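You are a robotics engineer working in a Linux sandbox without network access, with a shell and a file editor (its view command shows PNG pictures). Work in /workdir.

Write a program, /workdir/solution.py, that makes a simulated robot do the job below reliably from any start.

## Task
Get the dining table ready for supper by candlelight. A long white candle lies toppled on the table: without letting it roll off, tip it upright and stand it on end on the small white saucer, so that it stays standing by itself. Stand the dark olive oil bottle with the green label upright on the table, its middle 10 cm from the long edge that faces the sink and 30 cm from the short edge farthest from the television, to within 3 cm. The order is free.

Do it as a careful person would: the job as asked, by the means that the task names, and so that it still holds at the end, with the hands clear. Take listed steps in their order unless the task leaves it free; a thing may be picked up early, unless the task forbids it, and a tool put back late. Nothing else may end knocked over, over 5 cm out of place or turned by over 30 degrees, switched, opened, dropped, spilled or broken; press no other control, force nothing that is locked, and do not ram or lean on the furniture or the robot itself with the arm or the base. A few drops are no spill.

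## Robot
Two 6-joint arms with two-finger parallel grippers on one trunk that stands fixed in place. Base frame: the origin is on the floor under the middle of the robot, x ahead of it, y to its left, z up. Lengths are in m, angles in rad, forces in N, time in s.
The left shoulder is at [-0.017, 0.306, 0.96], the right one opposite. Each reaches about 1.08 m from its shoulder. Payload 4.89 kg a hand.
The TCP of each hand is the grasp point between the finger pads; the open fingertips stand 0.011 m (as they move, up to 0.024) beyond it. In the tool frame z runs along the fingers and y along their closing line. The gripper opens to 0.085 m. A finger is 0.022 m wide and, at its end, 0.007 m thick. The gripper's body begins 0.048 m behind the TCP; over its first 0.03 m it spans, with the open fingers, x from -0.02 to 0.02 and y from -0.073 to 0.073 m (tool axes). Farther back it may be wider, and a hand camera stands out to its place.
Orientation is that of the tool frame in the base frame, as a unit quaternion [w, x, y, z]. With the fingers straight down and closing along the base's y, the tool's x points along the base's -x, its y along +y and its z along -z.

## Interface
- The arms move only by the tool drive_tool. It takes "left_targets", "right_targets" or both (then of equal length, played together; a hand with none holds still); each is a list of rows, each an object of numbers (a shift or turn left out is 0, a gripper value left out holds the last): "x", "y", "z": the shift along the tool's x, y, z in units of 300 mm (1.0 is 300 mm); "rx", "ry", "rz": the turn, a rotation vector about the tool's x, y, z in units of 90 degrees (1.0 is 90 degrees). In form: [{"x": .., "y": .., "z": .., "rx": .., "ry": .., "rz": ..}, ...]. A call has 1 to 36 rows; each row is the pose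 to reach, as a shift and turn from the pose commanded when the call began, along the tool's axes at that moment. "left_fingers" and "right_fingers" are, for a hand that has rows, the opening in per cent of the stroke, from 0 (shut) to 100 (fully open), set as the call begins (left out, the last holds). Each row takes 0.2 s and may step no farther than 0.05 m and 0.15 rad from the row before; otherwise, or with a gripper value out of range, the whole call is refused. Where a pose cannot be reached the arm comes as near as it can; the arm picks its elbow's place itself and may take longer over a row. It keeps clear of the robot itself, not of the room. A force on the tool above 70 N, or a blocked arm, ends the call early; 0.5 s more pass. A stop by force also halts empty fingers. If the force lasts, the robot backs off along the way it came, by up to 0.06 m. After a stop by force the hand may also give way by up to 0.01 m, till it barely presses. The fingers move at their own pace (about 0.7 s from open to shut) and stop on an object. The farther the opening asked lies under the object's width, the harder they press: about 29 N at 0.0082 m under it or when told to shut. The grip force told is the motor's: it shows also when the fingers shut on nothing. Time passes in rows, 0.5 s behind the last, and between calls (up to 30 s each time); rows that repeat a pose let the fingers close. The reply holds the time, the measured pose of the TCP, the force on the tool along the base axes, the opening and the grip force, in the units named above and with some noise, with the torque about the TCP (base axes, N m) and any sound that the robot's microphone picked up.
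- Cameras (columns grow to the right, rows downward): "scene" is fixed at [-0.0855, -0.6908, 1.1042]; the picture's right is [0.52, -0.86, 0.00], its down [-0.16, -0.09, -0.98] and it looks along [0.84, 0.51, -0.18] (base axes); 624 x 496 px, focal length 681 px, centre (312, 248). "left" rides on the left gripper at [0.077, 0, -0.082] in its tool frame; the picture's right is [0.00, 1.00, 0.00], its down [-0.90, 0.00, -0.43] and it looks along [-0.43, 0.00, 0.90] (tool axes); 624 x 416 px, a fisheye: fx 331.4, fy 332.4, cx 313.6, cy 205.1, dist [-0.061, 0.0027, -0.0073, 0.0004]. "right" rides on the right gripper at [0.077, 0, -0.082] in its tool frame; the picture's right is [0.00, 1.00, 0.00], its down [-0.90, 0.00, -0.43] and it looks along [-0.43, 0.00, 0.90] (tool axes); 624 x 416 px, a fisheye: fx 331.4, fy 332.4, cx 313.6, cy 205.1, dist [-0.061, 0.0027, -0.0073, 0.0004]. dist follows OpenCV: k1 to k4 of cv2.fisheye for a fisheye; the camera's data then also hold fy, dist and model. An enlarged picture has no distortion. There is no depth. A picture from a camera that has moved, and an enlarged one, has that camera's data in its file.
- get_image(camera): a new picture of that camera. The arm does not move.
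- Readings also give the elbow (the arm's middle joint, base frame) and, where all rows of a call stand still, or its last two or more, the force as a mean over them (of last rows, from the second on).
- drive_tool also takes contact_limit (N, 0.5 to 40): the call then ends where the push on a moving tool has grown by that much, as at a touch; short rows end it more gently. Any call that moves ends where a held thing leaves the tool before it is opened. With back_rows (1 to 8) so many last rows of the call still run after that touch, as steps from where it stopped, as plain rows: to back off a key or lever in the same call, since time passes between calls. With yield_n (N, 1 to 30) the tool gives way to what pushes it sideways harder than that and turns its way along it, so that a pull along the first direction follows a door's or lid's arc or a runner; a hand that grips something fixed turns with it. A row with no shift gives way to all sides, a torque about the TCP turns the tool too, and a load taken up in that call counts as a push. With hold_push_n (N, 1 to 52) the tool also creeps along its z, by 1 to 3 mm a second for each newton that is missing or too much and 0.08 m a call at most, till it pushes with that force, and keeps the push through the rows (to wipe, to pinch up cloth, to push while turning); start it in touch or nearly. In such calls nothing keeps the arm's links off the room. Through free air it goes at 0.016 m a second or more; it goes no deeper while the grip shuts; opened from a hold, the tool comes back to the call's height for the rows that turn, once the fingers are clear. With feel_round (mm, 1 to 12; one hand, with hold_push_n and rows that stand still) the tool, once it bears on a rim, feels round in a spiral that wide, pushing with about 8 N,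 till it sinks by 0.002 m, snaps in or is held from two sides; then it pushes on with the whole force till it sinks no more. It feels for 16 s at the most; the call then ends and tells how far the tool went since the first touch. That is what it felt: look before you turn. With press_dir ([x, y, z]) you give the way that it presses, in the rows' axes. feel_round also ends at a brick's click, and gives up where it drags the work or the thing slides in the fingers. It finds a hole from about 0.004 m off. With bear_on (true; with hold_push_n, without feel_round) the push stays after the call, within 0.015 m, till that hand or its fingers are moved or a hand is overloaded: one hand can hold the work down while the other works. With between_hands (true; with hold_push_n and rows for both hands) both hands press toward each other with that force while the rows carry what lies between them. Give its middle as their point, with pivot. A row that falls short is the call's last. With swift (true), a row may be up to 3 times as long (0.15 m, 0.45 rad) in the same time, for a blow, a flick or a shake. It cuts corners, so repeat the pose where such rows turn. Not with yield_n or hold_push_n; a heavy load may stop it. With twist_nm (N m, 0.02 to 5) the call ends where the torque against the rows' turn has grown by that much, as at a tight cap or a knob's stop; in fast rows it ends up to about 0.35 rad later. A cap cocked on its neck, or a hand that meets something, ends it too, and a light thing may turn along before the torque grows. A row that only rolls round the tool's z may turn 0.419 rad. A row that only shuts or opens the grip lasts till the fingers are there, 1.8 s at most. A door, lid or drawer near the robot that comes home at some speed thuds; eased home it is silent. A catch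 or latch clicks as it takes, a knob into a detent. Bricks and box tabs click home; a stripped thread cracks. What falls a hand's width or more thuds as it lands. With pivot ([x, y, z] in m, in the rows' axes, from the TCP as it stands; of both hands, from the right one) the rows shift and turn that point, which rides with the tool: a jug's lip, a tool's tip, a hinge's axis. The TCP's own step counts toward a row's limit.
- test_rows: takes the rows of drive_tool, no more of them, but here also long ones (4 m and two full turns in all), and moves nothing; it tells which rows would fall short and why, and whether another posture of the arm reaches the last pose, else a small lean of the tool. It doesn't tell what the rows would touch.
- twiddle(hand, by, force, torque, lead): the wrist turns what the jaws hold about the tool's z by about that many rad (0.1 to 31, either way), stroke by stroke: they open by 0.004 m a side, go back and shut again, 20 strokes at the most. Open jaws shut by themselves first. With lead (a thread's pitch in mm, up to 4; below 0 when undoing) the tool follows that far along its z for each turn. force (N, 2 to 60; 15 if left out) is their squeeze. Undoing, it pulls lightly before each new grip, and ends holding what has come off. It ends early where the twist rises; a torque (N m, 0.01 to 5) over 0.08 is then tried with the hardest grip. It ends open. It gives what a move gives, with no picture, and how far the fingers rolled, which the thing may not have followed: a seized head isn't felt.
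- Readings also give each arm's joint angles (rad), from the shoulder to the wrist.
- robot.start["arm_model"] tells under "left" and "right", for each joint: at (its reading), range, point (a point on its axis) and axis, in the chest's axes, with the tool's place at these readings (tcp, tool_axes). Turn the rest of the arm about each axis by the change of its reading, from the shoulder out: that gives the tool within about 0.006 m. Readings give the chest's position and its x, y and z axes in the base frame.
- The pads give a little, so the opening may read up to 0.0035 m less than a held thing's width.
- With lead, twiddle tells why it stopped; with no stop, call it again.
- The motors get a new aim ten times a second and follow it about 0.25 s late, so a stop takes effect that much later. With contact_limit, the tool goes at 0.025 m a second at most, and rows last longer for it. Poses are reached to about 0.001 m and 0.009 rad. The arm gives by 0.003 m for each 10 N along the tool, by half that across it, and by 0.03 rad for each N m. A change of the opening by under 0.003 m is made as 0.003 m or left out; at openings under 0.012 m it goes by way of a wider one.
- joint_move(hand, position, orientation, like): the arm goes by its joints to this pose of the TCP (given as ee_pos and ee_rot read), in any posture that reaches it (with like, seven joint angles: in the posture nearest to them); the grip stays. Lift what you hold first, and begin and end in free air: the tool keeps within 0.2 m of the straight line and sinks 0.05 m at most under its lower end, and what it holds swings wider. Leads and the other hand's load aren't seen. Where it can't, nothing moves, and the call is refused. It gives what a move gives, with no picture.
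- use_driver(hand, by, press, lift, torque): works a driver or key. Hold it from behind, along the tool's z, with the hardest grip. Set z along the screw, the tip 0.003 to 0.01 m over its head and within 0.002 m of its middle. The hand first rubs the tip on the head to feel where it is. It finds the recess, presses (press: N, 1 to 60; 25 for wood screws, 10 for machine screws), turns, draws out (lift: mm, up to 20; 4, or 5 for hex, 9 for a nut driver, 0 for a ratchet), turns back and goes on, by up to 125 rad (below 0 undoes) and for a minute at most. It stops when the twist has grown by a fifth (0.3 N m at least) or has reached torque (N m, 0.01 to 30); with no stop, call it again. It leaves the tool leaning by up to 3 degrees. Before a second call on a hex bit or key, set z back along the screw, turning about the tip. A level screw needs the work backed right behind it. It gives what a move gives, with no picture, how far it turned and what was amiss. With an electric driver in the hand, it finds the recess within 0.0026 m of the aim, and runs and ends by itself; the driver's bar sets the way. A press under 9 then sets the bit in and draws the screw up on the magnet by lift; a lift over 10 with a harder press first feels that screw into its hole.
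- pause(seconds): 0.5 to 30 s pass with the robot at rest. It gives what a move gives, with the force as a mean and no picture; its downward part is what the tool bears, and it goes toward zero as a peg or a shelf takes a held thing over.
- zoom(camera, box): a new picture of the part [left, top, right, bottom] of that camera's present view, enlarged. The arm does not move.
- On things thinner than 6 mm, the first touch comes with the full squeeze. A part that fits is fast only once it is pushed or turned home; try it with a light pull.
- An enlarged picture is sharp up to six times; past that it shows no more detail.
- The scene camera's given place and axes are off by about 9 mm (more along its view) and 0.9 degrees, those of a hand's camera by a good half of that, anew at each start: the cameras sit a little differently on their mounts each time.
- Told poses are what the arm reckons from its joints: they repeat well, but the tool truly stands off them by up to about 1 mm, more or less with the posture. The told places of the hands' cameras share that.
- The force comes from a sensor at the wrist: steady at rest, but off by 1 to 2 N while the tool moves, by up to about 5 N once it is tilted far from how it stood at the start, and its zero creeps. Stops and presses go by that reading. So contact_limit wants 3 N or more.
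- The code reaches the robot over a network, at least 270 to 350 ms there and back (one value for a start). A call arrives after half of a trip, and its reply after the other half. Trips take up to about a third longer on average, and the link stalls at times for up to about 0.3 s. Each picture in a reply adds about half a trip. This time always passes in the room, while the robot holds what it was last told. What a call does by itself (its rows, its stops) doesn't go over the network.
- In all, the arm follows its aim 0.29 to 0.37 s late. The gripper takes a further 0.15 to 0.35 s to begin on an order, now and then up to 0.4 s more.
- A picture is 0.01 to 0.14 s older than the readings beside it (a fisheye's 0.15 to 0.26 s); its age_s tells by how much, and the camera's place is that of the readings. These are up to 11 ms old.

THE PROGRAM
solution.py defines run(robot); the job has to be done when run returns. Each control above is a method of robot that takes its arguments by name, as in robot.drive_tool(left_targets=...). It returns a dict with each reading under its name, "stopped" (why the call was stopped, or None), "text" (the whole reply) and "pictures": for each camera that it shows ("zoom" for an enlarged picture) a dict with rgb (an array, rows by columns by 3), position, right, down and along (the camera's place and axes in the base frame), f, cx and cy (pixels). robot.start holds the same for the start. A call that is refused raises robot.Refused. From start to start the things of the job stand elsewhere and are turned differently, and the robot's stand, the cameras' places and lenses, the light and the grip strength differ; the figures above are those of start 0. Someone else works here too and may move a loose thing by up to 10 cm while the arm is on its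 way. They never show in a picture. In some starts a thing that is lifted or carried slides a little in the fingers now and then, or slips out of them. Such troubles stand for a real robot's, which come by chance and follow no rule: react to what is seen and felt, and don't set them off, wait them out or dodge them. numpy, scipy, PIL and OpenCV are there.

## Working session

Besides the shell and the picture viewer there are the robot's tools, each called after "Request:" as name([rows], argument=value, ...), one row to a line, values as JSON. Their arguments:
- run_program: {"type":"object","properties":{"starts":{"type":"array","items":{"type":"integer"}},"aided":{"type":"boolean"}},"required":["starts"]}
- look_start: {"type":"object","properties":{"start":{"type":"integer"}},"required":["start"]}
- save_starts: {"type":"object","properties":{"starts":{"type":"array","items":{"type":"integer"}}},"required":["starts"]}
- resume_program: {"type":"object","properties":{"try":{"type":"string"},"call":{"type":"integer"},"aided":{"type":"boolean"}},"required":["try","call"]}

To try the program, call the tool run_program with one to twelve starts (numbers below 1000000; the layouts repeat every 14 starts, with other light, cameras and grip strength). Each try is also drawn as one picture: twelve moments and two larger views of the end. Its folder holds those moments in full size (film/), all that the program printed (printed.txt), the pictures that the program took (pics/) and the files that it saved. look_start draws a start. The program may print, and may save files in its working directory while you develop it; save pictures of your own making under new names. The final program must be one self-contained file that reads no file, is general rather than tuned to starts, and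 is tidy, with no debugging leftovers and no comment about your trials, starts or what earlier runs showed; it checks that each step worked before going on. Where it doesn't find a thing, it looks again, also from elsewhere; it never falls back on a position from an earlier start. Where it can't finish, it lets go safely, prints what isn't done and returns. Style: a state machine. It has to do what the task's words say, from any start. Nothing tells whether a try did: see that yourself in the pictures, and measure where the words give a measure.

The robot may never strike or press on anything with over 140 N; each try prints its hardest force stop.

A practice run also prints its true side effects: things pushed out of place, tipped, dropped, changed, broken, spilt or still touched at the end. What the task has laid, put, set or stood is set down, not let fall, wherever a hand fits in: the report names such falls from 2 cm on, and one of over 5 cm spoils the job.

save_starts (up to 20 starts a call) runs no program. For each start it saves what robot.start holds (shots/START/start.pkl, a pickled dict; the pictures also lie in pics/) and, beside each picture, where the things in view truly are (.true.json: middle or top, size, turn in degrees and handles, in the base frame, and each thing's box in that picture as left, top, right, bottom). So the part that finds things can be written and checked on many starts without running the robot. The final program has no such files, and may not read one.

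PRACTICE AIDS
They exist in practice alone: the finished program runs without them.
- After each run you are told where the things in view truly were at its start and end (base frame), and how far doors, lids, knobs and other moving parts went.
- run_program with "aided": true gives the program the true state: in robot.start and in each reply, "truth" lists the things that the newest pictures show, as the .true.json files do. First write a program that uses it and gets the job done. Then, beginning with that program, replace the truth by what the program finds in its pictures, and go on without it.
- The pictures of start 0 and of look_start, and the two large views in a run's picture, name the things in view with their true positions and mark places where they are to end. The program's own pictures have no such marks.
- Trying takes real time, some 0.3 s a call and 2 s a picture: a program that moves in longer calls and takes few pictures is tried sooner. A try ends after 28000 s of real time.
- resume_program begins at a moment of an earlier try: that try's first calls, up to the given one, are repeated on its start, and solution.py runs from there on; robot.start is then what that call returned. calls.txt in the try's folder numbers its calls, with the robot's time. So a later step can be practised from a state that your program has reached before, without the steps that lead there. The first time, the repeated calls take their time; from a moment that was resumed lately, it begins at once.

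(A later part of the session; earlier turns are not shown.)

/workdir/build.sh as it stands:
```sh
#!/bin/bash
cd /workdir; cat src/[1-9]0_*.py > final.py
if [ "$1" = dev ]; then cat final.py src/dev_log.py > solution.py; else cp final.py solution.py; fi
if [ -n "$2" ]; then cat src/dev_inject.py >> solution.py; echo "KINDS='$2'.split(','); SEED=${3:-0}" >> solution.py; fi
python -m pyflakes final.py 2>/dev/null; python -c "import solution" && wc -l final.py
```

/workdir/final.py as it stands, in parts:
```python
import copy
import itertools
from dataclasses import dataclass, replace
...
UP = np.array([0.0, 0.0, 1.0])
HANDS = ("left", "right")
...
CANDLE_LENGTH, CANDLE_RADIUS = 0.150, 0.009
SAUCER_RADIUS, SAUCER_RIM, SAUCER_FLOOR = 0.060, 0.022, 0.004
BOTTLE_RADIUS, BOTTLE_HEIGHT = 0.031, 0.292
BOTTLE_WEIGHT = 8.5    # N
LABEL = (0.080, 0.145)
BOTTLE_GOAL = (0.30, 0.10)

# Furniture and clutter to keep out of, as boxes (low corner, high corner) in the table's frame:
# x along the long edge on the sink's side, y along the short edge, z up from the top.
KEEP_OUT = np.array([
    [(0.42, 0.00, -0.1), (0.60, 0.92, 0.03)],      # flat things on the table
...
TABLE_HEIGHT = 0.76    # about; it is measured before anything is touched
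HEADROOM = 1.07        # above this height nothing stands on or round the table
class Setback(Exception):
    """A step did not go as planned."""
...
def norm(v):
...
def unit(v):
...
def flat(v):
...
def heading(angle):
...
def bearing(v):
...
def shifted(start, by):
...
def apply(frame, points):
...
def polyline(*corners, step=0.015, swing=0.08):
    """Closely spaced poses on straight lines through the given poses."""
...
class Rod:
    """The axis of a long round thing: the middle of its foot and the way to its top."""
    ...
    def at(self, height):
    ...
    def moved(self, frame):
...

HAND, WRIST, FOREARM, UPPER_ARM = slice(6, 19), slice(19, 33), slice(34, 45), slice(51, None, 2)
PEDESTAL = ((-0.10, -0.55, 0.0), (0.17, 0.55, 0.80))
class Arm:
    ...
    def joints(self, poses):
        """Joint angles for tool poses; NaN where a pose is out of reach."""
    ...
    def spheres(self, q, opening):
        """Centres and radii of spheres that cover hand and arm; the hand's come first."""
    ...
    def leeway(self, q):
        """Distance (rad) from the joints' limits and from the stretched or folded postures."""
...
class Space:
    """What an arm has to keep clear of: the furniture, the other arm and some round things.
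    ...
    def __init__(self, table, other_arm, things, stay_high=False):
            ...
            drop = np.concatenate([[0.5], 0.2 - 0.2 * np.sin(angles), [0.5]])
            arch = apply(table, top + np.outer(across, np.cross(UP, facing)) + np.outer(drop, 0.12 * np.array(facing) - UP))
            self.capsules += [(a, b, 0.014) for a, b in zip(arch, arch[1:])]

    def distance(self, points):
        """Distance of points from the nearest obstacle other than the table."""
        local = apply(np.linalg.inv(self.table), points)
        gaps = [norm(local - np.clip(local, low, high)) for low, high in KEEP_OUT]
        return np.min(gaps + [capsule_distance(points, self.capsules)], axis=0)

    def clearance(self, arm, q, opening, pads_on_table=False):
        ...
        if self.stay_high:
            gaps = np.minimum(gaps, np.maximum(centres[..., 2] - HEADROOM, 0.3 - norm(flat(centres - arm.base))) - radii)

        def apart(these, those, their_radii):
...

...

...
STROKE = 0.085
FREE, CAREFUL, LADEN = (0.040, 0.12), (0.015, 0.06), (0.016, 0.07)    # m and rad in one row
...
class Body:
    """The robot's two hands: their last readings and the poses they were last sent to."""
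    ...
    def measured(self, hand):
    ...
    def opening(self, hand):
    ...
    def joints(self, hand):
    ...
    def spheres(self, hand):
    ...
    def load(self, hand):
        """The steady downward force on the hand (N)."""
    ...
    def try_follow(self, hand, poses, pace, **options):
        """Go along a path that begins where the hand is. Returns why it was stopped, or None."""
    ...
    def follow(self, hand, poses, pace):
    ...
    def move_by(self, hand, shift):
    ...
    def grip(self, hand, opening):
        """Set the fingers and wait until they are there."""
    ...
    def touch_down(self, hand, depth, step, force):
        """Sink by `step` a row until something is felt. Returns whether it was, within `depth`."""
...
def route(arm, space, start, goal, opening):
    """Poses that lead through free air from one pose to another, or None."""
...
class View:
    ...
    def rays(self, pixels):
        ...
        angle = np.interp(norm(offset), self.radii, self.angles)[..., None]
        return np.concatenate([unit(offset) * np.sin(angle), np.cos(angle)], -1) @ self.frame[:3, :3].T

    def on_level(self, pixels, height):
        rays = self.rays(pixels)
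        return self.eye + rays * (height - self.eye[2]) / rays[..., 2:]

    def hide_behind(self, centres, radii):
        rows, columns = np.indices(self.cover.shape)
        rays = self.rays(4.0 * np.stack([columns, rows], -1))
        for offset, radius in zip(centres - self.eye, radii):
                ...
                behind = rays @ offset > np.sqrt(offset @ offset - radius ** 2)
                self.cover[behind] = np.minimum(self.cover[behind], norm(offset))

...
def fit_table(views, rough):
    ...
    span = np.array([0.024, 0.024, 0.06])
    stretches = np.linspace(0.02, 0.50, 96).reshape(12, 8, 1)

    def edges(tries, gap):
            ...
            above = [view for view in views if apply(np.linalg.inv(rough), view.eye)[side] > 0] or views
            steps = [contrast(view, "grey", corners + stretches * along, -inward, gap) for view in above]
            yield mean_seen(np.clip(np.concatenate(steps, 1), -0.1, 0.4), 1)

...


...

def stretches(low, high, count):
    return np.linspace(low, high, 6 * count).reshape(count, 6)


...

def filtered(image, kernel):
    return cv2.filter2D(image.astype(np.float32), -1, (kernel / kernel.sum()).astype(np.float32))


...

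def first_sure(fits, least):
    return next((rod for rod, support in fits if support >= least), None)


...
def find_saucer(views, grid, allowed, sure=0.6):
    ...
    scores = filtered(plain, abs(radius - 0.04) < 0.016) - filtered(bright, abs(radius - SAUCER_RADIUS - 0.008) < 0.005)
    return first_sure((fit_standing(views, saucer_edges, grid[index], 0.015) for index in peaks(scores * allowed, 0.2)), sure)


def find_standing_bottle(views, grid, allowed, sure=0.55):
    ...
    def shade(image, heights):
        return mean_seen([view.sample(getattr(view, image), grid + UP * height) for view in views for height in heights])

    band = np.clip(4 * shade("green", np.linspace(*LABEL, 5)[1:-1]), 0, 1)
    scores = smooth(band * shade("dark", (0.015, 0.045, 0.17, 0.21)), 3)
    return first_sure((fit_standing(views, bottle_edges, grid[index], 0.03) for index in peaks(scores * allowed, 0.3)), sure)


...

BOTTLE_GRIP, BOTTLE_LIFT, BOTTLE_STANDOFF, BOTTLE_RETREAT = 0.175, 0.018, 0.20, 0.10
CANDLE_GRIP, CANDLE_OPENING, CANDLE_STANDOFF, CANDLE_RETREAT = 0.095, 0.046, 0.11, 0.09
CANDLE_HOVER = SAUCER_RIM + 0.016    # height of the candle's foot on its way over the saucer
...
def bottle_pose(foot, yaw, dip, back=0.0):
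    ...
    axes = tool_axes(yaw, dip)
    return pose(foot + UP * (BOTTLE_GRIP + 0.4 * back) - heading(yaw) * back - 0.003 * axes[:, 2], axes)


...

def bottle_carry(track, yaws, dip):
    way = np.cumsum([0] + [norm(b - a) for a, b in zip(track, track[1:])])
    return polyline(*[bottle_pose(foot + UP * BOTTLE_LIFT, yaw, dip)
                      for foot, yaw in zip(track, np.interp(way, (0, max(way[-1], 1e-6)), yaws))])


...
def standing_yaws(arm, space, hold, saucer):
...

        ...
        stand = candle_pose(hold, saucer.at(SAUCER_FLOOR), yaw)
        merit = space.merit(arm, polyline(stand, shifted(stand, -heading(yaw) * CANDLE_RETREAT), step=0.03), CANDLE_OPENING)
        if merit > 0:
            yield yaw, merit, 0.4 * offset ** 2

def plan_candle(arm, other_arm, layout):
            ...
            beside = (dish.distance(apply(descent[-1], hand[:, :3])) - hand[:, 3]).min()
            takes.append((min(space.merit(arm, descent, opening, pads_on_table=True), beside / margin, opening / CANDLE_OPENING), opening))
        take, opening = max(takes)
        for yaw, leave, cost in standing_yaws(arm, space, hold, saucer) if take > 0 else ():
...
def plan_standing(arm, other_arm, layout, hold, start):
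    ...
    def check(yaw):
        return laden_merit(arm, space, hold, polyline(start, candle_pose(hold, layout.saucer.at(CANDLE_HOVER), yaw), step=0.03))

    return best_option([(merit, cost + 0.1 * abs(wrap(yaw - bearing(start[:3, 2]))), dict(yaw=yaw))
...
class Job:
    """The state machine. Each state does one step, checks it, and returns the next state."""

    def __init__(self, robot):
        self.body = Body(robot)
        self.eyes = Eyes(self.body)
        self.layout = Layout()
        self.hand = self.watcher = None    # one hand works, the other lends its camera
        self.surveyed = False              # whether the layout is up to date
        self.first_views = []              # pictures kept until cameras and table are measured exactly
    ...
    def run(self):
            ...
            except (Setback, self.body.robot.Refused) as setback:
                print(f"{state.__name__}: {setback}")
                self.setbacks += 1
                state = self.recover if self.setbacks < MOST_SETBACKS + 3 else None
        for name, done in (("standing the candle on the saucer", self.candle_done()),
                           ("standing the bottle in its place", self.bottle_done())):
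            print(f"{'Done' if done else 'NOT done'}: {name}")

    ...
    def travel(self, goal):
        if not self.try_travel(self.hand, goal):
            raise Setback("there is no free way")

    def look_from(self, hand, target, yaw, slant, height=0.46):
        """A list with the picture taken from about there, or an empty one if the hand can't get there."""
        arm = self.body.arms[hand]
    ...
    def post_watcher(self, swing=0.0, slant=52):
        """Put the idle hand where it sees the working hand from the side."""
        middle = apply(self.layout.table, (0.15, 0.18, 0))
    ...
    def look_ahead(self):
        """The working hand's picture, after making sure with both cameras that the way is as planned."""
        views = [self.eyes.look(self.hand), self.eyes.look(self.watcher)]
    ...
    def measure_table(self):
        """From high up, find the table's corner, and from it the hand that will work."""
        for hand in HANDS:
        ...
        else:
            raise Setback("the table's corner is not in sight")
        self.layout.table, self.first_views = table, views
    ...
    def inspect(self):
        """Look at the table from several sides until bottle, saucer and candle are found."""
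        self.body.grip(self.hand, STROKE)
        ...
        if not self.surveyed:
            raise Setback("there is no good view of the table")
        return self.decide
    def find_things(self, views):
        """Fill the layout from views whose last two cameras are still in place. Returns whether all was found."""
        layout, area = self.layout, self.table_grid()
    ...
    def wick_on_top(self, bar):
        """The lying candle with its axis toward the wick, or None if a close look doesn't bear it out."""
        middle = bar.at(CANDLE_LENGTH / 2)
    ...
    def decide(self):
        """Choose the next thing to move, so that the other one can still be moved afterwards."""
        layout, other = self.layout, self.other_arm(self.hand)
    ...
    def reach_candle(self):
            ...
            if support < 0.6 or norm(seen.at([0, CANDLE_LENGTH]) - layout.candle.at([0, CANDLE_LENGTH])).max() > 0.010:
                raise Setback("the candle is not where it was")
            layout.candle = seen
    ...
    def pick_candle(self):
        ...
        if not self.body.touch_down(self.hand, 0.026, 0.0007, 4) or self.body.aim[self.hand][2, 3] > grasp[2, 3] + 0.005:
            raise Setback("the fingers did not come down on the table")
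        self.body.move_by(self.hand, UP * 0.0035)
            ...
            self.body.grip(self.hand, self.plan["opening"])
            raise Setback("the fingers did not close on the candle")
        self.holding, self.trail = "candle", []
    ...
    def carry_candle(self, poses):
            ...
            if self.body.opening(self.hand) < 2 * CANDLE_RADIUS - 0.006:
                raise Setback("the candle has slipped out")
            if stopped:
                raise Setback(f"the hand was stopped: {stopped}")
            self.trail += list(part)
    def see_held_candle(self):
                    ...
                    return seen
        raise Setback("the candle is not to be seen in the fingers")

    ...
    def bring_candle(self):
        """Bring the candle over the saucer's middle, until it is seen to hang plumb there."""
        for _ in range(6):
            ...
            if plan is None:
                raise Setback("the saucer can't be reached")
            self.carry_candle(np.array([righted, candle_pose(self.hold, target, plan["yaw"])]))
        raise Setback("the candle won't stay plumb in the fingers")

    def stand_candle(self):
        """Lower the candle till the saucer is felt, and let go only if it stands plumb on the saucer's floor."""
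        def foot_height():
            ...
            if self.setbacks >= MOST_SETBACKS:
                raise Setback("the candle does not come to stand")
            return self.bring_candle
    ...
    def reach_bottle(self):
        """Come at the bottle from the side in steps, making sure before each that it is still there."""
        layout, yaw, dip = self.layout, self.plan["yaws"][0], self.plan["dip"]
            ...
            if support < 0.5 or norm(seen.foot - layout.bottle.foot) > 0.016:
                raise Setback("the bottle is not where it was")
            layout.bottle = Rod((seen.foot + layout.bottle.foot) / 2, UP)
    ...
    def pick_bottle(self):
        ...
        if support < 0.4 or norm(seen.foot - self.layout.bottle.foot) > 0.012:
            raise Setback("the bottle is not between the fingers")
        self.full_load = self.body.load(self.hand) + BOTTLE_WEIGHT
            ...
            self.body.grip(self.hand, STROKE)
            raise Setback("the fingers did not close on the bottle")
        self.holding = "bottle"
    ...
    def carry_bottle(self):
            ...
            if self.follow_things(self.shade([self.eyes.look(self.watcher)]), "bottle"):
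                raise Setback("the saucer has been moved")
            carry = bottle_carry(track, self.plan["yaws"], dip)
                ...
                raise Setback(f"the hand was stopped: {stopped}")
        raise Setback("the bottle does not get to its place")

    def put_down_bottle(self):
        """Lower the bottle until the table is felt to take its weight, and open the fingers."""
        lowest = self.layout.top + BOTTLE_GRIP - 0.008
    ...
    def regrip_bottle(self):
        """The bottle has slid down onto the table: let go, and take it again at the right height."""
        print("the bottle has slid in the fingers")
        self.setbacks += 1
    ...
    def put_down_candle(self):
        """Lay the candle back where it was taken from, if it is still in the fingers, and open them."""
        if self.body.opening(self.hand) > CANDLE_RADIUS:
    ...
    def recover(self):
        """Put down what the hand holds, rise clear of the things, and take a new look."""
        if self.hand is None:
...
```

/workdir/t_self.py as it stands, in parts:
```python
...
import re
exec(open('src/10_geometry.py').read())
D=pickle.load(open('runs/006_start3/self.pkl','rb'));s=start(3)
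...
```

```bash
cd /workdir; cp -r src src_bak1; cat > src/60_job.py <<'E'


# ------------------------------------------------------------------ the job

MOST_ROUNDS, MOST_SETBACKS = 14, 14
# Rounds of looks at the table: the place looked at (table frame), and each look's yaw and slant (degrees).
LOOKS = (((0.15, 0.20), ((-80, 17), (0, 6), (80, 17), (0, 30))),
         ((0.22, 0.25), ((-50, 30), (50, 30), (-110, 8), (0, 15))),
         ((0.25, 0.45), ((-60, 15), (60, 15), (20, 35), (-20, 5))))


class Job:
    """The state machine. Each state does one step, checks it, and returns the next state.

    measure_table -> inspect -> decide -> (end)
    decide -> reach_candle -> pick_candle -> tip_candle -> bring_candle <-> stand_candle -> inspect
    decide -> reach_bottle -> pick_bottle -> carry_bottle -> set_bottle -> inspect
    a bottle that has slid -> regrip_bottle -> pick_bottle
    any other setback -> recover -> inspect
    """

    def __init__(self, robot):
        self.body = Body(robot)
        self.eyes = Eyes(self.body)
        self.layout = Layout()
        self.hand = self.watcher = None    # one hand works, the other lends its camera
        self.surveyed = False              # whether the layout is up to date
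        self.first_views = []              # pictures kept until cameras and table are measured exactly
        self.plan = None
        self.holding = None                # "bottle" or "candle"
        self.hold = None                   # the held candle in the tool frame
        self.trail = []                    # poses by which the held candle has come from the table
        self.full_load = 0.0               # what the wrist last read with the bottle's weight on it
        self.rounds = self.setbacks = 0

    def run(self):
        state = self.measure_table
        while state is not None:
            try:
                state = state()
            except (Setback, self.body.robot.Refused) as setback:
                print(f"{state.__name__}: {setback}")
                self.setbacks += 1
                state = self.recover if self.setbacks < MOST_SETBACKS + 3 else None
        for name, done in (("standing the candle on the saucer", self.candle_done()),
                           ("standing the bottle in its place", self.bottle_done())):
            print(f"{'Done' if done else 'NOT done'}: {name}")

    # -------------------------------------------------------------- helpers

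    @property
    def arm(self):
        return self.body.arms[self.hand]

    @property
    def tool(self):
        return self.body.aim[self.hand]

    def other_arm(self, hand):
        return self.body.spheres(HANDS[hand == "left"])

    def space(self, hand):
        return Space(self.layout.table, self.other_arm(hand), self.layout.things(), stay_high=not self.surveyed)

    def try_travel(self, hand, goal):
        path = route(self.body.arms[hand], self.space(hand), self.body.aim[hand], goal, self.body.opening(hand))
        if path is not None:
            self.body.follow(hand, path, FREE)
        return path is not None

    def travel(self, goal):
        if not self.try_travel(self.hand, goal):
            raise Setback("there is no free way")

    def look_from(self, hand, target, yaw, slant, height=0.46):
        """A list with the picture taken from about there, or an empty one if the hand can't get there."""
        arm = self.body.arms[hand]
        for pull in np.arange(0, 0.3, 0.03):
            station = shifted(camera_pose(target, yaw, np.radians(slant), height), pull * unit(flat(arm.base - target)))
            if self.space(hand).merit(arm, station[None], STROKE) > 0.3 and self.try_travel(hand, station):
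                return [self.eyes.look(hand)]
        return []

    def post_watcher(self, swing=0.0, slant=52):
        """Put the idle hand where it sees the working hand from the side."""
        middle = apply(self.layout.table, (0.15, 0.18, 0))
        across = bearing(middle - self.arm.base) + np.sign(self.arm.base[1]) * (np.pi / 2 - swing)
        return self.look_from(self.watcher, middle, across, slant)

    def table_grid(self):
        """Points at the table's level, and which of them lie on its clear part."""
        grid = level_grid(apply(self.layout.table, (0.25, 0.38, 0)), 0.48, GRID_STEP)
        return grid, self.layout.inset(grid) > 0

    def shaded(self, views):
        """Copies of the views that leave out what the bottle hides."""
        views = [copy.copy(view) for view in views]
        if self.layout.bottle is not None:
            centres = self.layout.bottle.at(np.linspace(0.02, 0.27, 14))
            for view in views:
                view.hide_behind(centres, np.full(len(centres), BOTTLE_RADIUS + 0.004))
        return views

    def has_moved(self, name, views):
        """Whether the views clearly show the "bottle" or "saucer" in a new place; if so, it is noted."""
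        known = getattr(self.layout, name)
        if known is None:
            return False
        if name == "bottle":
            edges, find = bottle_edges, find_standing_bottle
        else:
            edges, find, views = saucer_edges, find_saucer, self.shaded(views)
        near, support = fit_standing(views, edges, known.foot, 0.012)
        if support >= 0.6 and norm(near.foot - known.foot) <= 0.012:
            return False
        found = find(views, *self.table_grid(), sure=np.clip(support + 0.3, 0.75, 0.9))
        if found is None or norm(found.foot - known.foot) < 0.02 or self.layout.inset(found.foot) < 0.06:
            return False
        setattr(self.layout, name, found)
        return True

    def look_ahead(self):
        """The working hand's picture, after making sure with both cameras that the way is as planned."""
        views = [self.eyes.look(self.hand), self.eyes.look(self.watcher)]
        for name in ("bottle", "saucer"):
            if self.has_moved(name, views):
                raise Setback(f"the {name} has been moved")
        return views[0]

    def candle_done(self):
        candle, saucer = self.layout.candle, self.layout.saucer
        return (candle is not None and saucer is not None and candle.lean < 0.1
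                and norm(flat(candle.foot - saucer.foot)) < 0.035)

    def bottle_done(self):
        return self.layout.bottle is not None and norm(flat(self.layout.bottle.foot - self.layout.goal)) < 0.020

    # -------------------------------------------------------------- looking and deciding

    def measure_table(self):
        """From high up, find the table's corner, and from it the hand that will work."""
        for hand in HANDS:
            self.body.move_by(hand, UP * max(HEADROOM + 0.09 - self.body.aim[hand][2, 3], 0))
        views = []
        for ahead, aside in ((0.80, 0.0), (0.85, 0.2), (0.85, -0.2), (1.0, 0.0)):
            middle = np.array([ahead, aside, TABLE_HEIGHT])
            for hand, side in sorted(zip(HANDS, (1, -1)), key=lambda pair: -pair[1] * aside):
                views += self.look_from(hand, middle + (0, 0.12 * side, 0), -0.3 * side, 35, 0.5)
            table = locate_table(views, middle, self.eyes.mounts)
            if table is not None:
                break
        else:
            raise Setback("the table's corner is not in sight")
        self.layout.table, self.first_views = table, views
        middle = apply(table, (0.2, 0.2, 0))
        self.hand, self.watcher = sorted(HANDS, key=lambda hand: norm(middle - self.body.arms[hand].base))
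        self.first_views += self.post_watcher()
        return self.inspect

    def inspect(self):
        """Look at the table from several sides until bottle, saucer and candle are found."""
        self.body.grip(self.hand, STROKE)
        for place, looks in LOOKS:
            middle = apply(self.layout.table, (*place, 0))
            views = []
            for yaw, slant in looks:
                views += self.look_from(self.hand, middle, bearing(middle - self.arm.base) + np.radians(yaw), slant)
            if len(views) < 2:
                continue
            views.append(self.eyes.look(self.watcher))
            if self.first_views:
                table = locate_table(self.first_views + views, middle, self.eyes.mounts)
                if table is None:
                    continue
                self.layout.table, self.first_views = table, []
            if self.find_things(views):
                break
        if not self.surveyed:
            raise Setback("there is no good view of the table")
        return self.decide

    def find_things(self, views):
        """Fill the layout from views whose last two cameras are still in place. Returns whether all was found."""
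        layout, area = self.layout, self.table_grid()
        layout.bottle = find_standing_bottle(views, *area)
        views = self.shaded(views)
        layout.saucer = find_saucer(views, *area)
        layout.candle, self.surveyed = None, True
        if layout.saucer is not None:
            near = self.shaded([self.eyes.zoom(view, layout.saucer.at(0.07), 0.13) for view in views[-2:]])
            layout.candle = first_sure([fit_standing(near, candle_edges, layout.saucer.at(SAUCER_FLOOR), 0.024)], 0.5)
        if layout.candle is None:
            candles = (self.wick_on_top(bar) for bar in find_lying_candles(views, *area)[:2])
            layout.candle = next(filter(None, candles), None)
        return None not in (layout.bottle, layout.saucer, layout.candle)

    def wick_on_top(self, bar):
        """The lying candle with its axis toward the wick, or None if a close look doesn't bear it out."""
        middle = bar.at(CANDLE_LENGTH / 2)
        for yaw in (None, 0.0, 0.8, -0.8):
            views = ([self.eyes.look(self.hand)] if yaw is None
                     else self.look_from(self.hand, middle, bearing(middle - self.arm.base) + yaw, 8, 0.42))
            for near in self.shaded([self.eyes.zoom(view, middle, 0.11) for view in views]):
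                seen, support = fit_lying_candle([near], bar)
                sign = wick_sign(near, seen)
                if support > 0.75 and abs(sign) > 0.08:
                    return seen if sign > 0 else Rod(seen.at(CANDLE_LENGTH), -seen.axis)
        return None

    def decide(self):
        """Choose the next thing to move, so that the other one can still be moved afterwards."""
        layout, arm, other = self.layout, self.arm, self.other_arm(self.hand)
        self.rounds += 1
        if self.rounds > MOST_ROUNDS or self.setbacks >= MOST_SETBACKS or layout.bottle is None:
            return None
        candle_due = None not in (layout.candle, layout.saucer) and not self.candle_done()
        choices = []
        if candle_due:
            merit, plan = plan_candle(arm, other, layout)
            if plan is not None and not self.bottle_done():
                after = replace(layout, candle=Rod(layout.saucer.at(SAUCER_FLOOR), UP))
                merit = min(merit, plan_bottle(arm, other, after, bottle_goal(after))[0])
            choices.append((merit, plan, self.reach_candle))
        if not self.bottle_done():
            merit, plan = plan_bottle(arm, other, layout, bottle_goal(layout))
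            if plan is not None and candle_due:
                merit = min(merit, plan_candle(arm, other, replace(layout, bottle=Rod(plan["track"][-1], UP)))[0])
            choices.append((merit, plan, self.reach_bottle))
        if candle_due and max(choice[0] for choice in choices) < 0.2:
            choices.append((*plan_aside(arm, other, layout), self.reach_bottle))
        _, self.plan, state = max((choice for choice in choices if choice[1] is not None),
                                  key=lambda choice: choice[0], default=(0, None, None))
        return state

    # -------------------------------------------------------------- the candle

    def sight_lying_candle(self):
        """Make sure that the candle is still there, and refine its place."""
        known, ends = self.layout.candle, [0, CANDLE_LENGTH]
        seen, support = fit_lying_candle([self.look_ahead()], known)
        if support < 0.6 or norm(seen.at(ends) - known.at(ends)).max() > 0.010:
            raise Setback("the candle is not where it was")
        self.layout.candle = seen
        return seen

    def reach_candle(self):
        """Come down over the candle in steps, with a look before each."""
        self.hold = self.plan["hold"]
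        self.body.grip(self.hand, self.plan["opening"])
        self.travel(candle_grasp(self.layout.candle, self.hold, CANDLE_STANDOFF))
        for height in (0.05, 0.012):
            self.body.follow(self.hand, [candle_grasp(self.sight_lying_candle(), self.hold, height)], CAREFUL)
        return self.pick_candle

    def pick_candle(self):
        """Feel for the table with the fingertips on both sides of the candle, rise just clear of it and grip."""
        grasp = candle_grasp(self.sight_lying_candle(), self.hold)
        self.body.follow(self.hand, [shifted(grasp, UP * 0.012)], CAREFUL)
        if not self.body.touch_down(self.hand, 0.026, 0.0007, 4) or self.tool[2, 3] > grasp[2, 3] + 0.005:
            raise Setback("the fingers did not come down on the table")
        self.body.move_by(self.hand, UP * 0.0035)
        if abs(self.body.grip(self.hand, 0) - 2 * CANDLE_RADIUS) > 0.004:
            self.body.grip(self.hand, self.plan["opening"])
            raise Setback("the fingers did not close on the candle")
        self.holding, self.trail = "candle", []
        return self.tip_candle

    def carry_candle(self, poses):
        for part in np.array_split(poses, int(np.ceil(len(poses) / 6))):
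            stopped = self.body.try_follow(self.hand, part, LADEN)
            if self.body.opening(self.hand) < 2 * CANDLE_RADIUS - 0.006:
                raise Setback("the candle has slipped out")
            if stopped:
                raise Setback(f"the hand was stopped: {stopped}")
            self.trail += list(part)

    def sight_held_candle(self):
        """See from the side how the candle sits in the fingers, and note where saucer and bottle are now."""
        tool = self.body.measured(self.hand)
        guess = self.hold.moved(tool)
        for swing in (None, 0.35, -0.3, 0.0):
            for view in [self.eyes.look(self.watcher)] if swing is None else self.post_watcher(swing, 48):
                both = [view, self.eyes.look(self.hand)]
                for name in ("bottle", "saucer"):
                    self.has_moved(name, both)
                near = self.shaded([self.eyes.zoom(view, guess.at(CANDLE_LENGTH / 2), 0.13)])
                seen, support = fit_held_candle(near, guess, tool)
                if support > 0.6:
                    self.hold = seen.moved(np.linalg.inv(tool))
                    return seen
        raise Setback("the candle is not to be seen in the fingers")

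    def tip_candle(self):
        """Lift the candle a little, then tip it upright with the wick on top."""
        tipping = candle_tipping(self.layout.candle, self.hold, self.plan["stage"], self.plan["yaw"])
        self.carry_candle(tipping[:1])
        self.carry_candle(tipping[1:])
        return self.bring_candle

    def bring_candle(self):
        """Bring the candle over the saucer's middle, until it is seen to hang plumb there."""
        for _ in range(6):
            seen = self.sight_held_candle()
            target = self.layout.saucer.at(CANDLE_HOVER)
            if seen.lean < np.radians(1.5) and norm(flat(seen.foot - target)) < 0.005:
                return self.stand_candle
            righted = candle_pose(self.hold, flat(seen.foot) + UP * target[2], bearing(self.tool[:3, 1]) - np.pi / 2)
            _, plan = plan_standing(self.arm, self.other_arm(self.hand), self.layout, self.hold, righted)
            if plan is None:
                raise Setback("the saucer can't be reached")
            self.carry_candle(np.array([righted, candle_pose(self.hold, target, plan["yaw"])]))
        raise Setback("the candle won't stay plumb in the fingers")

    def stand_candle(self):
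        """Lower the candle till the saucer is felt, and let go only if it stands plumb on the saucer's floor."""
        floor = self.layout.top + SAUCER_FLOOR
        self.body.move_by(self.hand, UP * min(floor + 0.012 - self.hold.moved(self.tool).foot[2], 0))
        touched = self.body.touch_down(self.hand, 0.024, 0.0005, 3)
        seen = self.sight_held_candle()
        on_floor = seen.foot[2] < floor + 0.007 and norm(flat(seen.foot - self.layout.saucer.foot)) < 0.016
        if not (touched and on_floor and seen.lean < np.radians(3)):
            self.body.move_by(self.hand, UP * 0.03)
            self.setbacks += 1
            if self.setbacks >= MOST_SETBACKS:
                raise Setback("the candle does not come to stand")
            return self.bring_candle
        self.body.grip(self.hand, 2 * CANDLE_RADIUS + 0.008)
        self.holding, self.layout.candle = None, seen
        self.body.grip(self.hand, CANDLE_OPENING)
        self.body.move_by(self.hand, -CANDLE_RETREAT * unit(flat(self.tool[:3, 2])))
        return self.inspect

    def put_down_candle(self):
        """Lay the candle back where it was taken from, if it is still in the fingers, and open them."""
        if self.body.opening(self.hand) > CANDLE_RADIUS:
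            if self.trail:
                self.body.try_follow(self.hand, self.trail[::-1], LADEN)
            self.body.touch_down(self.hand, 0.034, 0.001, 4)
        self.body.grip(self.hand, self.plan["opening"])
        self.holding = None

    # -------------------------------------------------------------- the bottle

    def reach_bottle(self):
        """Come at the bottle from the side in steps, making sure before each that it is still there."""
        layout, yaw, dip = self.layout, self.plan["yaws"][0], self.plan["dip"]
        self.travel(bottle_pose(layout.bottle.foot, yaw, dip, BOTTLE_STANDOFF))
        for back in (0.13, 0.07, 0.0):
            seen, support = fit_standing([self.look_ahead()], bottle_edges, layout.bottle.foot, 0.015)
            if support < 0.5 or norm(seen.foot - layout.bottle.foot) > 0.016:
                raise Setback("the bottle is not where it was")
            layout.bottle = Rod((seen.foot + layout.bottle.foot) / 2, UP)
            self.body.follow(self.hand, [bottle_pose(layout.bottle.foot, yaw, dip, back)], CAREFUL)
        return self.pick_bottle

    def pick_bottle(self):
        """Grip the bottle and lift it clear of the table; its weight shows that it has come along."""
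        seen, support = fit_standing([self.eyes.look(self.hand)], bottle_edges, self.layout.bottle.foot, 0.010)
        if support < 0.4 or norm(seen.foot - self.layout.bottle.foot) > 0.012:
            raise Setback("the bottle is not between the fingers")
        self.full_load = self.body.load(self.hand) + BOTTLE_WEIGHT
        if abs(self.body.grip(self.hand, 0) - 2 * BOTTLE_RADIUS) > 0.005:
            self.body.grip(self.hand, STROKE)
            raise Setback("the fingers did not close on the bottle")
        self.holding = "bottle"
        self.body.move_by(self.hand, UP * BOTTLE_LIFT)
        return self.carry_bottle if self.bears_bottle() else self.regrip_bottle

    def bears_bottle(self):
        """Whether the weight is still there. The wrist's zero shifts as the hand turns: only a sudden loss counts."""
        before, self.full_load = self.full_load, self.body.load(self.hand)
        return before - self.full_load < 0.5 * BOTTLE_WEIGHT

    def grip_on_bottle(self):
        """The place on the table under the held bottle, and the working hand's yaw and dip."""
        fingers = self.tool[:3, 2]
        foot = flat(self.tool[:3, 3] + BOTTLE_REACH * fingers) + UP * self.layout.top
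        return foot, bearing(fingers), -np.arcsin(fingers[2])

    def carry_bottle(self):
        """Carry the bottle to its place a stretch at a time, stopping at any touch or change of its weight."""
        track, jolts = self.plan["track"], 0
        for _ in range(20):
            foot, _, dip = self.grip_on_bottle()
            if norm(flat(foot - track[-1])) < 0.003:
                return self.set_bottle
            self.layout.bottle = Rod(foot, UP)
            if self.has_moved("saucer", [self.eyes.look(self.watcher)]):
                raise Setback("the saucer has been moved")
            carry = bottle_carry(track, self.plan["yaws"], dip)
            ahead = min(np.argmin(norm(flat(carry[:, :3, 3] - foot))) + 1, len(carry) - 1)
            stopped = self.body.try_follow(self.hand, carry[ahead:ahead + 8], LADEN, contact_limit=5)
            if not self.bears_bottle():
                return self.regrip_bottle
            jolts = jolts + 1 if stopped else 0
            if jolts > 1:
                raise Setback(f"the hand was stopped: {stopped}")
        raise Setback("the bottle does not get to its place")

    def put_down_bottle(self):
        """Lower the bottle until the table is felt to take its weight, and open the fingers."""
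        lowest = self.layout.top + BOTTLE_GRIP - 0.008
        for _ in range(4):
            before = self.body.load(self.hand)
            if not self.body.touch_down(self.hand, self.tool[2, 3] - lowest, 0.001, 4):
                break
            self.body.try_follow(self.hand, [shifted(self.tool, -UP * 0.0012)], CAREFUL)
            if before - self.body.load(self.hand) > 3:
                break
        self.layout.bottle = Rod(self.grip_on_bottle()[0], UP)
        self.body.grip(self.hand, STROKE)
        self.holding = None

    def regrip_bottle(self):
        """The bottle has slid down onto the table: let go, and take it again at the right height."""
        print("the bottle has slid in the fingers")
        self.setbacks += 1
        self.put_down_bottle()
        if self.setbacks >= MOST_SETBACKS:
            return self.recover
        self.body.follow(self.hand, [bottle_pose(*self.grip_on_bottle())], CAREFUL)
        return self.pick_bottle

    def set_bottle(self):
        """Set the bottle down and draw the hand off."""
        self.put_down_bottle()
        self.body.follow(self.hand, [bottle_pose(*self.grip_on_bottle(), BOTTLE_RETREAT)], CAREFUL)
        return self.inspect

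    # -------------------------------------------------------------- after a setback

    def recover(self):
        """Put down what the hand holds, rise clear of the things, and take a new look."""
        if self.hand is None:
            return self.measure_table if self.setbacks < 3 else None
        if self.holding == "bottle":
            self.put_down_bottle()
        elif self.holding == "candle":
            self.put_down_candle()
        self.surveyed = False
        heights = [height for height in np.arange(0.04, self.layout.top + 0.38 - self.tool[2, 3], 0.04)
                   if self.arm.leeway(self.arm.joints(shifted(self.tool, UP * height))) > 0.03]
        self.body.move_by(self.hand, UP * max(heights, default=0))
        return self.inspect


def run(robot):
    Job(robot).run()
E
python - <<'E'
def sub(p,*pairs):
    s=open(p).read()
    for a,b in pairs:
        assert a in s,(p,a); s=s.replace(a,b)
    open(p,'w').write(s)
sub('src/10_geometry.py',
('import copy\n','''"""Stand the toppled candle on the saucer, and the olive oil bottle in its place on the dining table.

The hands' cameras measure the table and find the things by their outlines. One hand does the work
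while the other watches from the side. The steps are the states of `Job`, at the end of this file.
"""
import copy
'''),
('''            arch = apply(table, top + np.outer(across, np.cross(UP, facing)) + np.outer(drop, 0.12 * np.array(facing) - UP))
''','''            downward = 0.12 * np.array(facing) - UP
            arch = apply(table, top + np.outer(across, np.cross(UP, facing)) + np.outer(drop, downward))
'''),
('''            gaps = np.minimum(gaps, np.maximum(centres[..., 2] - HEADROOM, 0.3 - norm(flat(centres - arm.base))) - radii)
''','''            by_the_trunk = 0.3 - norm(flat(centres - arm.base))
            gaps = np.minimum(gaps, np.maximum(centres[..., 2] - HEADROOM, by_the_trunk) - radii)
'''),
('''HAND, WRIST, FOREARM, UPPER_ARM =''','''# Parts of the list of an arm's spheres, and the box round the robot's stand.
HAND, WRIST, FOREARM, UPPER_ARM ='''))
sub('src/30_vision.py',
('''                self.cover[behind] = np.minimum(self.cover[behind], norm(offset))''','''                self.cover = np.minimum(self.cover, np.where(behind, norm(offset), np.inf))'''),
('''    def hide_behind(self, centres, radii):
''','''    def hide_behind(self, centres, radii):
        """Leave out what lies behind these spheres."""
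'''),
('''    def on_level(self, pixels, height):
''','''    def on_level(self, pixels, height):
        """Where the pixels' rays meet the level plane at that height."""
'''),
('''    stretches = np.linspace(0.02, 0.50, 96).reshape(12, 8, 1)''','''    lengths = np.linspace(0.02, 0.50, 96).reshape(12, 8, 1)'''),
('corners + stretches * along','corners + lengths * along'))
sub('src/40_things.py',
('''def stretches(low, high, count):
''','''def stretches(low, high, count):
    """Evenly spaced values, in rows of six."""
'''),
('''    return np.concatenate([
        side_contrast(view, "green", feet, axes, stretches(LABEL[0] + 0.003, LABEL[1] - 0.003, 3), BOTTLE_RADIUS, 2 * gap),
''','''    label = stretches(LABEL[0] + 0.003, LABEL[1] - 0.003, 3)
    return np.concatenate([
        side_contrast(view, "green", feet, axes, label, BOTTLE_RADIUS, 2 * gap),
'''),
('''    return first_sure((fit_standing(views, saucer_edges, grid[index], 0.015) for index in peaks(scores * allowed, 0.2)), sure)
''','''    places = (grid[index] for index in peaks(scores * allowed, 0.2))
    return first_sure((fit_standing(views, saucer_edges, place, 0.015) for place in places), sure)
'''),
('''        return mean_seen([view.sample(getattr(view, image), grid + UP * height) for view in views for height in heights])
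''','''        return mean_seen([view.sample(getattr(view, image), grid + UP * height)
                          for view in views for height in heights])
'''),
('''    return first_sure((fit_standing(views, bottle_edges, grid[index], 0.03) for index in peaks(scores * allowed, 0.3)), sure)
''','''    places = (grid[index] for index in peaks(scores * allowed, 0.3))
    return first_sure((fit_standing(views, bottle_edges, place, 0.03) for place in places), sure)
'''),
('''def filtered(image, kernel):
''','''def filtered(image, kernel):
    """The image's mean under the kernel, at each place."""
'''),
('''def first_sure(fits, least):
''','''def first_sure(fits, least):
    """The first of the fits (rod, support) with that much support, or None."""
'''))
sub('src/50_plans.py',
('''CANDLE_GRIP, CANDLE_OPENING, CANDLE_STANDOFF''','''BOTTLE_REACH = 0.003    # how far the bottle's axis lies beyond the TCP
CANDLE_GRIP, CANDLE_OPENING, CANDLE_STANDOFF'''),
('''BOTTLE_GRIP, BOTTLE_LIFT, BOTTLE_STANDOFF, BOTTLE_RETREAT =''','''# Grips are measured from a thing's foot; the standoff is where an approach begins, the retreat where a release ends.
BOTTLE_GRIP, BOTTLE_LIFT, BOTTLE_STANDOFF, BOTTLE_RETREAT ='''),
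('heading(yaw) * back - 0.003 * axes','heading(yaw) * back - BOTTLE_REACH * axes'),
('''        local = apply(np.linalg.inv(self.table), points)
        return np.minimum(np.minimum(local[..., 0], local[..., 1]), np.minimum(0.56 - local[..., 0], 0.9 - local[..., 1]))
''','''        local = apply(np.linalg.inv(self.table), points)[..., :2]
        return np.minimum(local, CLEAR_PART - local).min(-1)
'''),
('''        merit = space.merit(arm, polyline(stand, shifted(stand, -heading(yaw) * CANDLE_RETREAT), step=0.03), CANDLE_OPENING)
''','''        retreat = polyline(stand, shifted(stand, -heading(yaw) * CANDLE_RETREAT), step=0.03)
        merit = space.merit(arm, retreat, CANDLE_OPENING)
'''),
('''            takes.append((min(space.merit(arm, descent, opening, pads_on_table=True), beside / margin, opening / CANDLE_OPENING), opening))
''','''            merit = space.merit(arm, descent, opening, pads_on_table=True)
            takes.append((min(merit, beside / margin, opening / CANDLE_OPENING), opening))
'''),
('''        return laden_merit(arm, space, hold, polyline(start, candle_pose(hold, layout.saucer.at(CANDLE_HOVER), yaw), step=0.03))
''','''        over = candle_pose(hold, layout.saucer.at(CANDLE_HOVER), yaw)
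        return laden_merit(arm, space, hold, polyline(start, over, step=0.03))
'''),
('''def bottle_carry(track, yaws, dip):
''','''def bottle_carry(track, yaws, dip):
    """Tool poses that carry the bottle along the track, turning evenly from the first yaw to the second."""
'''))
sub('src/10_geometry.py',
('''BOTTLE_GOAL = (0.30, 0.10)

# Furniture and clutter to keep out of, as boxes (low corner, high corner) in the table's frame:
# x along the long edge on the sink's side, y along the short edge, z up from the top.
''','''
# The table's frame stands on its corner by the sink and far from the television:
# x runs along the long edge, y along the short edge, z up from the top.
BOTTLE_GOAL = (0.30, 0.10)
CLEAR_PART = np.array([0.56, 0.90])    # the part of the top where the things are looked for
# Furniture and clutter to keep out of, as boxes (low corner, high corner).
'''),
('LABEL = (0.080, 0.145)','LABEL = (0.080, 0.145)    # from and to which height the green label goes'))
E
./build.sh dev; awk 'length>120' final.py | wc -l; python -m pyflakes final.py; python - <<'E'
import ast,re
s=open('/workdir/final.py').read(); t=ast.parse(s)
names=[n.name for n in ast.walk(t) if isinstance(n,(ast.FunctionDef,ast.ClassDef))]+[x.id for n in t.body if isinstance(n,ast.Assign) for tt in n.targets for x in ast.walk(tt) if isinstance(x,ast.Name)]
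print([n for n in names if len(re.findall(r'\b'+n+r'\b',s))<2])
E
```

```text
1543 final.py
0
[]
python3.13: No module named pyflakes
```

Request:
run_program(starts=[73,74,75,76,77,78,79,80,81,82,84,86], aided=true)

```text
start 73: the program ran to its end; ended at 235 s after 118 calls; force stops 0; side effects: none; picture: runs/013_start73/film.png
truly, at the start (base frame, m): candle middle [0.81, 0.27, 0.769], turned -90.0 degrees; saucer top [0.7, 0.23, 0.764], turned -90.0 degrees; olive oil bottle middle [0.852, 0.473, 0.905], turned -119.0 degrees; olive oil bottle lid middle [0.852, 0.473, 1.044], turned -119.0 degrees; saucer middle [0.7, 0.23, 0.771], turned -90.0 degrees
truly, at the end (base frame, m): candle middle [0.7, 0.229, 0.839], turned 100.0 degrees; saucer top [0.7, 0.23, 0.764], turned -90.0 degrees; olive oil bottle middle [0.899, 0.225, 0.904], turned -178.0 degrees; dining table top [1.27, 0.59, 0.76], turned -90.0 degrees; olive oil bottle lid middle [0.899, 0.225, 1.043], turned -178.0 degrees; saucer middle [0.7, 0.23, 0.771], turned -90.0 degrees

start 74: the program ran to its end; ended at 248 s after 118 calls; force stops 0; side effects: none; picture: runs/013_start74/film.png
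truly, at the start (base frame, m): candle middle [0.81, 0.22, 0.769], turned -90.0 degrees; saucer top [0.7, 0.18, 0.764], turned -90.0 degrees; olive oil bottle middle [0.776, 0.506, 0.905], turned -51.0 degrees; olive oil bottle lid middle [0.776, 0.506, 1.044], turned -51.0 degrees; saucer middle [0.7, 0.18, 0.771], turned -90.0 degrees
truly, at the end (base frame, m): candle middle [0.7, 0.18, 0.839], turned -34.0 degrees; saucer top [0.7, 0.18, 0.764], turned -90.0 degrees; olive oil bottle middle [0.897, 0.176, 0.904], turned -131.0 degrees; dining table top [1.27, 0.54, 0.76], turned -90.0 degrees; olive oil bottle lid middle [0.897, 0.176, 1.043], turned -131.0 degrees; saucer middle [0.7, 0.18, 0.771], turned -90.0 degrees

start 75: the program ran to its end; ended at 239 s after 115 calls; force stops 0; side effects: none; picture: runs/013_start75/film.png
truly, at the start (base frame, m): candle middle [0.81, 0.32, 0.769], turned -90.0 degrees; saucer top [0.7, 0.28, 0.764], turned -90.0 degrees; olive oil bottle middle [0.854, 0.458, 0.905], turned -148.0 degrees; dining table top [1.27, 0.64, 0.76], turned -90.0 degrees; olive oil bottle lid middle [0.854, 0.461, 1.045], turned -148.0 degrees
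truly, at the end (base frame, m): candle middle [0.7, 0.279, 0.839], turned 129.0 degrees; saucer top [0.7, 0.28, 0.764], turned -90.0 degrees; olive oil bottle middle [0.896, 0.277, 0.904], turned -176.0 degrees; dining table top [1.27, 0.64, 0.76], turned -90.0 degrees; olive oil bottle lid middle [0.896, 0.277, 1.043], turned -176.0 degrees; saucer middle [0.7, 0.28, 0.771], turned -90.0 degrees

start 76: the program ran to its end; ended at 292 s after 147 calls; force stops 0; side effects: none; picture: runs/013_start76/film.png
truly, at the start (base frame, m): candle middle [0.764, -0.311, 0.769], turned -135.0 degrees; saucer top [0.658, -0.262, 0.764], turned -135.0 degrees; olive oil bottle middle [0.965, -0.159, 0.905], turned -38.0 degrees; dining table top [1.315, -0.41, 0.76], turned -135.0 degrees; saucer middle [0.658, -0.262, 0.771], turned -135.0 degrees; olive oil bottle lid middle [0.965, -0.159, 1.044], turned -38.0 degrees
truly, at the end (base frame, m): candle middle [0.658, -0.262, 0.839], turned -46.0 degrees; saucer top [0.658, -0.261, 0.764], turned -135.0 degrees; olive oil bottle middle [0.791, -0.408, 0.904], turned -35.0 degrees; dining table top [1.315, -0.41, 0.76], turned -135.0 degrees; olive oil bottle lid middle [0.791, -0.408, 1.043], turned -35.0 degrees; saucer middle [0.658, -0.261, 0.771], turned -135.0 degrees

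start 77: the program ran to its end; ended at 254 s after 119 calls; force stops 0; side effects: none; picture: runs/013_start77/film.png
truly, at the start (base frame, m): candle middle [0.728, -0.346, 0.769], turned -135.0 degrees; saucer top [0.622, -0.297, 0.764], turned -135.0 degrees; olive oil bottle middle [0.924, -0.21, 0.905], turned 178.0 degrees; dining table top [1.28, -0.445, 0.76], turned -135.0 degrees; olive oil bottle lid middle [0.924, -0.21, 1.044], turned 178.0 degrees; saucer middle [0.622, -0.297, 0.771], turned -135.0 degrees
truly, at the end (base frame, m): candle middle [0.622, -0.296, 0.839], turned 46.0 degrees; saucer top [0.622, -0.297, 0.764], turned -135.0 degrees; olive oil bottle middle [0.76, -0.441, 0.904], turned 178.0 degrees; dining table top [1.28, -0.445, 0.76], turned -135.0 degrees; olive oil bottle lid middle [0.76, -0.441, 1.043], turned 178.0 degrees; saucer middle [0.622, -0.297, 0.771], turned -135.0 degrees

start 78: the program ran to its end; ended at 246 s after 118 calls; force stops 0; side effects: none; picture: runs/013_start78/film.png
truly, at the start (base frame, m): candle middle [0.81, 0.27, 0.769], turned -90.0 degrees; saucer top [0.7, 0.23, 0.764], turned -90.0 degrees; olive oil bottle middle [0.849, 0.489, 0.905], turned 31.0 degrees; dining table top [1.27, 0.59, 0.76], turned -90.0 degrees; olive oil bottle lid middle [0.849, 0.489, 1.044], turned 31.0 degrees; woven place mat middle [0.785, 0.62, 0.761], its own corners [[0.61, 0.885, 0.761], [0.61, 0.355, 0.761], [0.96, 0.355, 0.761], [0.96, 0.885, 0.761]], 100% lying open; saucer middle [0.7, 0.23, 0.771], turned -90.0 degrees
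truly, at the end (base frame, m): candle middle [0.7, 0.23, 0.839], turned -121.0 degrees; saucer top [0.7, 0.23, 0.764], turned -90.0 degrees; olive oil bottle middle [0.896, 0.229, 0.904], turned -20.0 degrees; dining table top [1.27, 0.59, 0.76], turned -90.0 degrees; olive oil bottle lid middle [0.896, 0.229, 1.043], turned -20.0 degrees; saucer middle [0.7, 0.23, 0.771], turned -90.0 degrees

start 79: the program ran to its end; ended at 290 s after 141 calls; force stops 0; side effects: none; picture: runs/013_start79/film.png
truly, at the start (base frame, m): candle middle [0.728, -0.346, 0.769], turned -135.0 degrees; saucer top [0.622, -0.297, 0.764], turned -135.0 degrees; olive oil bottle middle [0.881, -0.278, 0.905], turned -12.0 degrees; dining table top [1.28, -0.445, 0.76], turned -135.0 degrees
truly, at the end (base frame, m): candle middle [0.622, -0.296, 0.839], turned 114.0 degrees; saucer top [0.622, -0.297, 0.764], turned -135.0 degrees; olive oil bottle middle [0.754, -0.441, 0.904], turned -16.0 degrees; dining table top [1.28, -0.445, 0.76], turned -135.0 degrees; olive oil bottle lid middle [0.754, -0.441, 1.043], turned -16.0 degrees; saucer middle [0.622, -0.297, 0.771], turned -135.0 degrees

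start 80: the program ran to its end; ended at 237 s after 115 calls; force stops 0; side effects: none; picture: runs/013_start80/film.png
truly, at the start (base frame, m): candle middle [0.81, 0.22, 0.769], turned -90.0 degrees; saucer top [0.7, 0.18, 0.764], turned -90.0 degrees; olive oil bottle middle [0.839, 0.378, 0.905], turned 31.0 degrees; dining table top [1.27, 0.54, 0.76], turned -90.0 degrees; olive oil bottle lid middle [0.839, 0.379, 1.045], turned 31.0 degrees
truly, at the end (base frame, m): candle middle [0.7, 0.18, 0.839], turned -146.0 degrees; saucer top [0.7, 0.18, 0.764], turned -90.0 degrees; olive oil bottle middle [0.901, 0.175, 0.904], turned -18.0 degrees; dining table top [1.27, 0.54, 0.76], turned -90.0 degrees; olive oil bottle lid middle [0.901, 0.175, 1.043], turned -18.0 degrees; saucer middle [0.7, 0.18, 0.771], turned -90.0 degrees

start 81: the program ran to its end; ended at 246 s after 122 calls; force stops 0; side effects: none; picture: runs/013_start81/film.png
truly, at the start (base frame, m): candle middle [0.81, 0.27, 0.769], turned -90.0 degrees; saucer top [0.7, 0.23, 0.764], turned -90.0 degrees; olive oil bottle middle [0.795, 0.52, 0.905], turned 119.0 degrees; olive oil bottle lid middle [0.795, 0.52, 1.044], turned 119.0 degrees; woven place mat middle [0.785, 0.62, 0.761], its own corners [[0.61, 0.885, 0.761], [0.61, 0.355, 0.761], [0.96, 0.355, 0.761], [0.96, 0.885, 0.761]], 100% lying open; saucer middle [0.7, 0.23, 0.771], turned -90.0 degrees
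truly, at the end (base frame, m): candle middle [0.7, 0.229, 0.839], turned -54.0 degrees; saucer top [0.7, 0.23, 0.764], turned -90.0 degrees; olive oil bottle middle [0.895, 0.228, 0.904], turned 59.0 degrees; olive oil bottle lid middle [0.895, 0.228, 1.043], turned 59.0 degrees; saucer middle [0.7, 0.23, 0.771], turned -90.0 degrees

start 82: the program ran to its end; ended at 245 s after 119 calls; force stops 0; side effects: none; picture: runs/013_start82/film.png
truly, at the start (base frame, m): candle middle [0.81, 0.22, 0.769], turned -90.0 degrees; saucer top [0.7, 0.18, 0.764], turned -90.0 degrees; olive oil bottle middle [0.863, 0.498, 0.905], turned -22.0 degrees; olive oil bottle lid middle [0.863, 0.497, 1.044], turned -22.0 degrees; saucer middle [0.7, 0.18, 0.771], turned -90.0 degrees
truly, at the end (base frame, m): candle middle [0.701, 0.18, 0.839], turned -19.0 degrees; saucer top [0.7, 0.18, 0.764], turned -90.0 degrees; olive oil bottle middle [0.9, 0.178, 0.904], turned -30.0 degrees; dining table top [1.27, 0.54, 0.76], turned -90.0 degrees; olive oil bottle lid middle [0.9, 0.178, 1.043], turned -30.0 degrees; saucer middle [0.7, 0.18, 0.771], turned -90.0 degrees

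start 84: the program ran to its end; ended at 265 s after 122 calls; force stops 0; side effects: none; picture: runs/013_start84/film.png
truly, at the start (base frame, m): candle middle [0.728, -0.417, 0.769], turned -135.0 degrees; saucer top [0.622, -0.368, 0.764], turned -135.0 degrees; olive oil bottle middle [1.031, -0.165, 0.905], turned -114.0 degrees; dining table top [1.28, -0.516, 0.76], turned -135.0 degrees; saucer middle [0.622, -0.368, 0.771], turned -135.0 degrees
truly, at the end (base frame, m): candle middle [0.622, -0.367, 0.839], turned 110.0 degrees; saucer top [0.622, -0.368, 0.764], turned -135.0 degrees; olive oil bottle middle [0.759, -0.513, 0.904], turned -113.0 degrees; dining table top [1.28, -0.516, 0.76], turned -135.0 degrees; olive oil bottle lid middle [0.759, -0.513, 1.043], turned -113.0 degrees; saucer middle [0.622, -0.368, 0.771], turned -135.0 degrees
truly, parts that move: remote volume down button slides from 0 (shut) to 2 (open) mm: -0 at the start, -0 to -0 on the way, -0 at the end; remote volume up button slides from 0 (shut) to 2 (open) mm: -0 at the start, -0 to -0 on the way, -0 at the end

start 86: the program ran to its end; ended at 252 s after 119 calls; force stops 0; side effects: none; picture: runs/013_start86/film.png
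truly, at the start (base frame, m): candle middle [0.728, -0.346, 0.769], turned -135.0 degrees; saucer top [0.622, -0.297, 0.764], turned -135.0 degrees; olive oil bottle middle [0.92, -0.136, 0.905], turned 81.0 degrees; olive oil bottle lid middle [0.92, -0.136, 1.044], turned 81.0 degrees; saucer middle [0.622, -0.297, 0.771], turned -135.0 degrees
truly, at the end (base frame, m): candle middle [0.622, -0.297, 0.839], turned -58.0 degrees; saucer top [0.622, -0.297, 0.764], turned -135.0 degrees; olive oil bottle middle [0.757, -0.44, 0.904], turned 86.0 degrees; dining table top [1.28, -0.445, 0.76], turned -135.0 degrees; olive oil bottle lid middle [0.757, -0.44, 1.043], turned 86.0 degrees; saucer middle [0.622, -0.297, 0.771], turned -135.0 degrees
```

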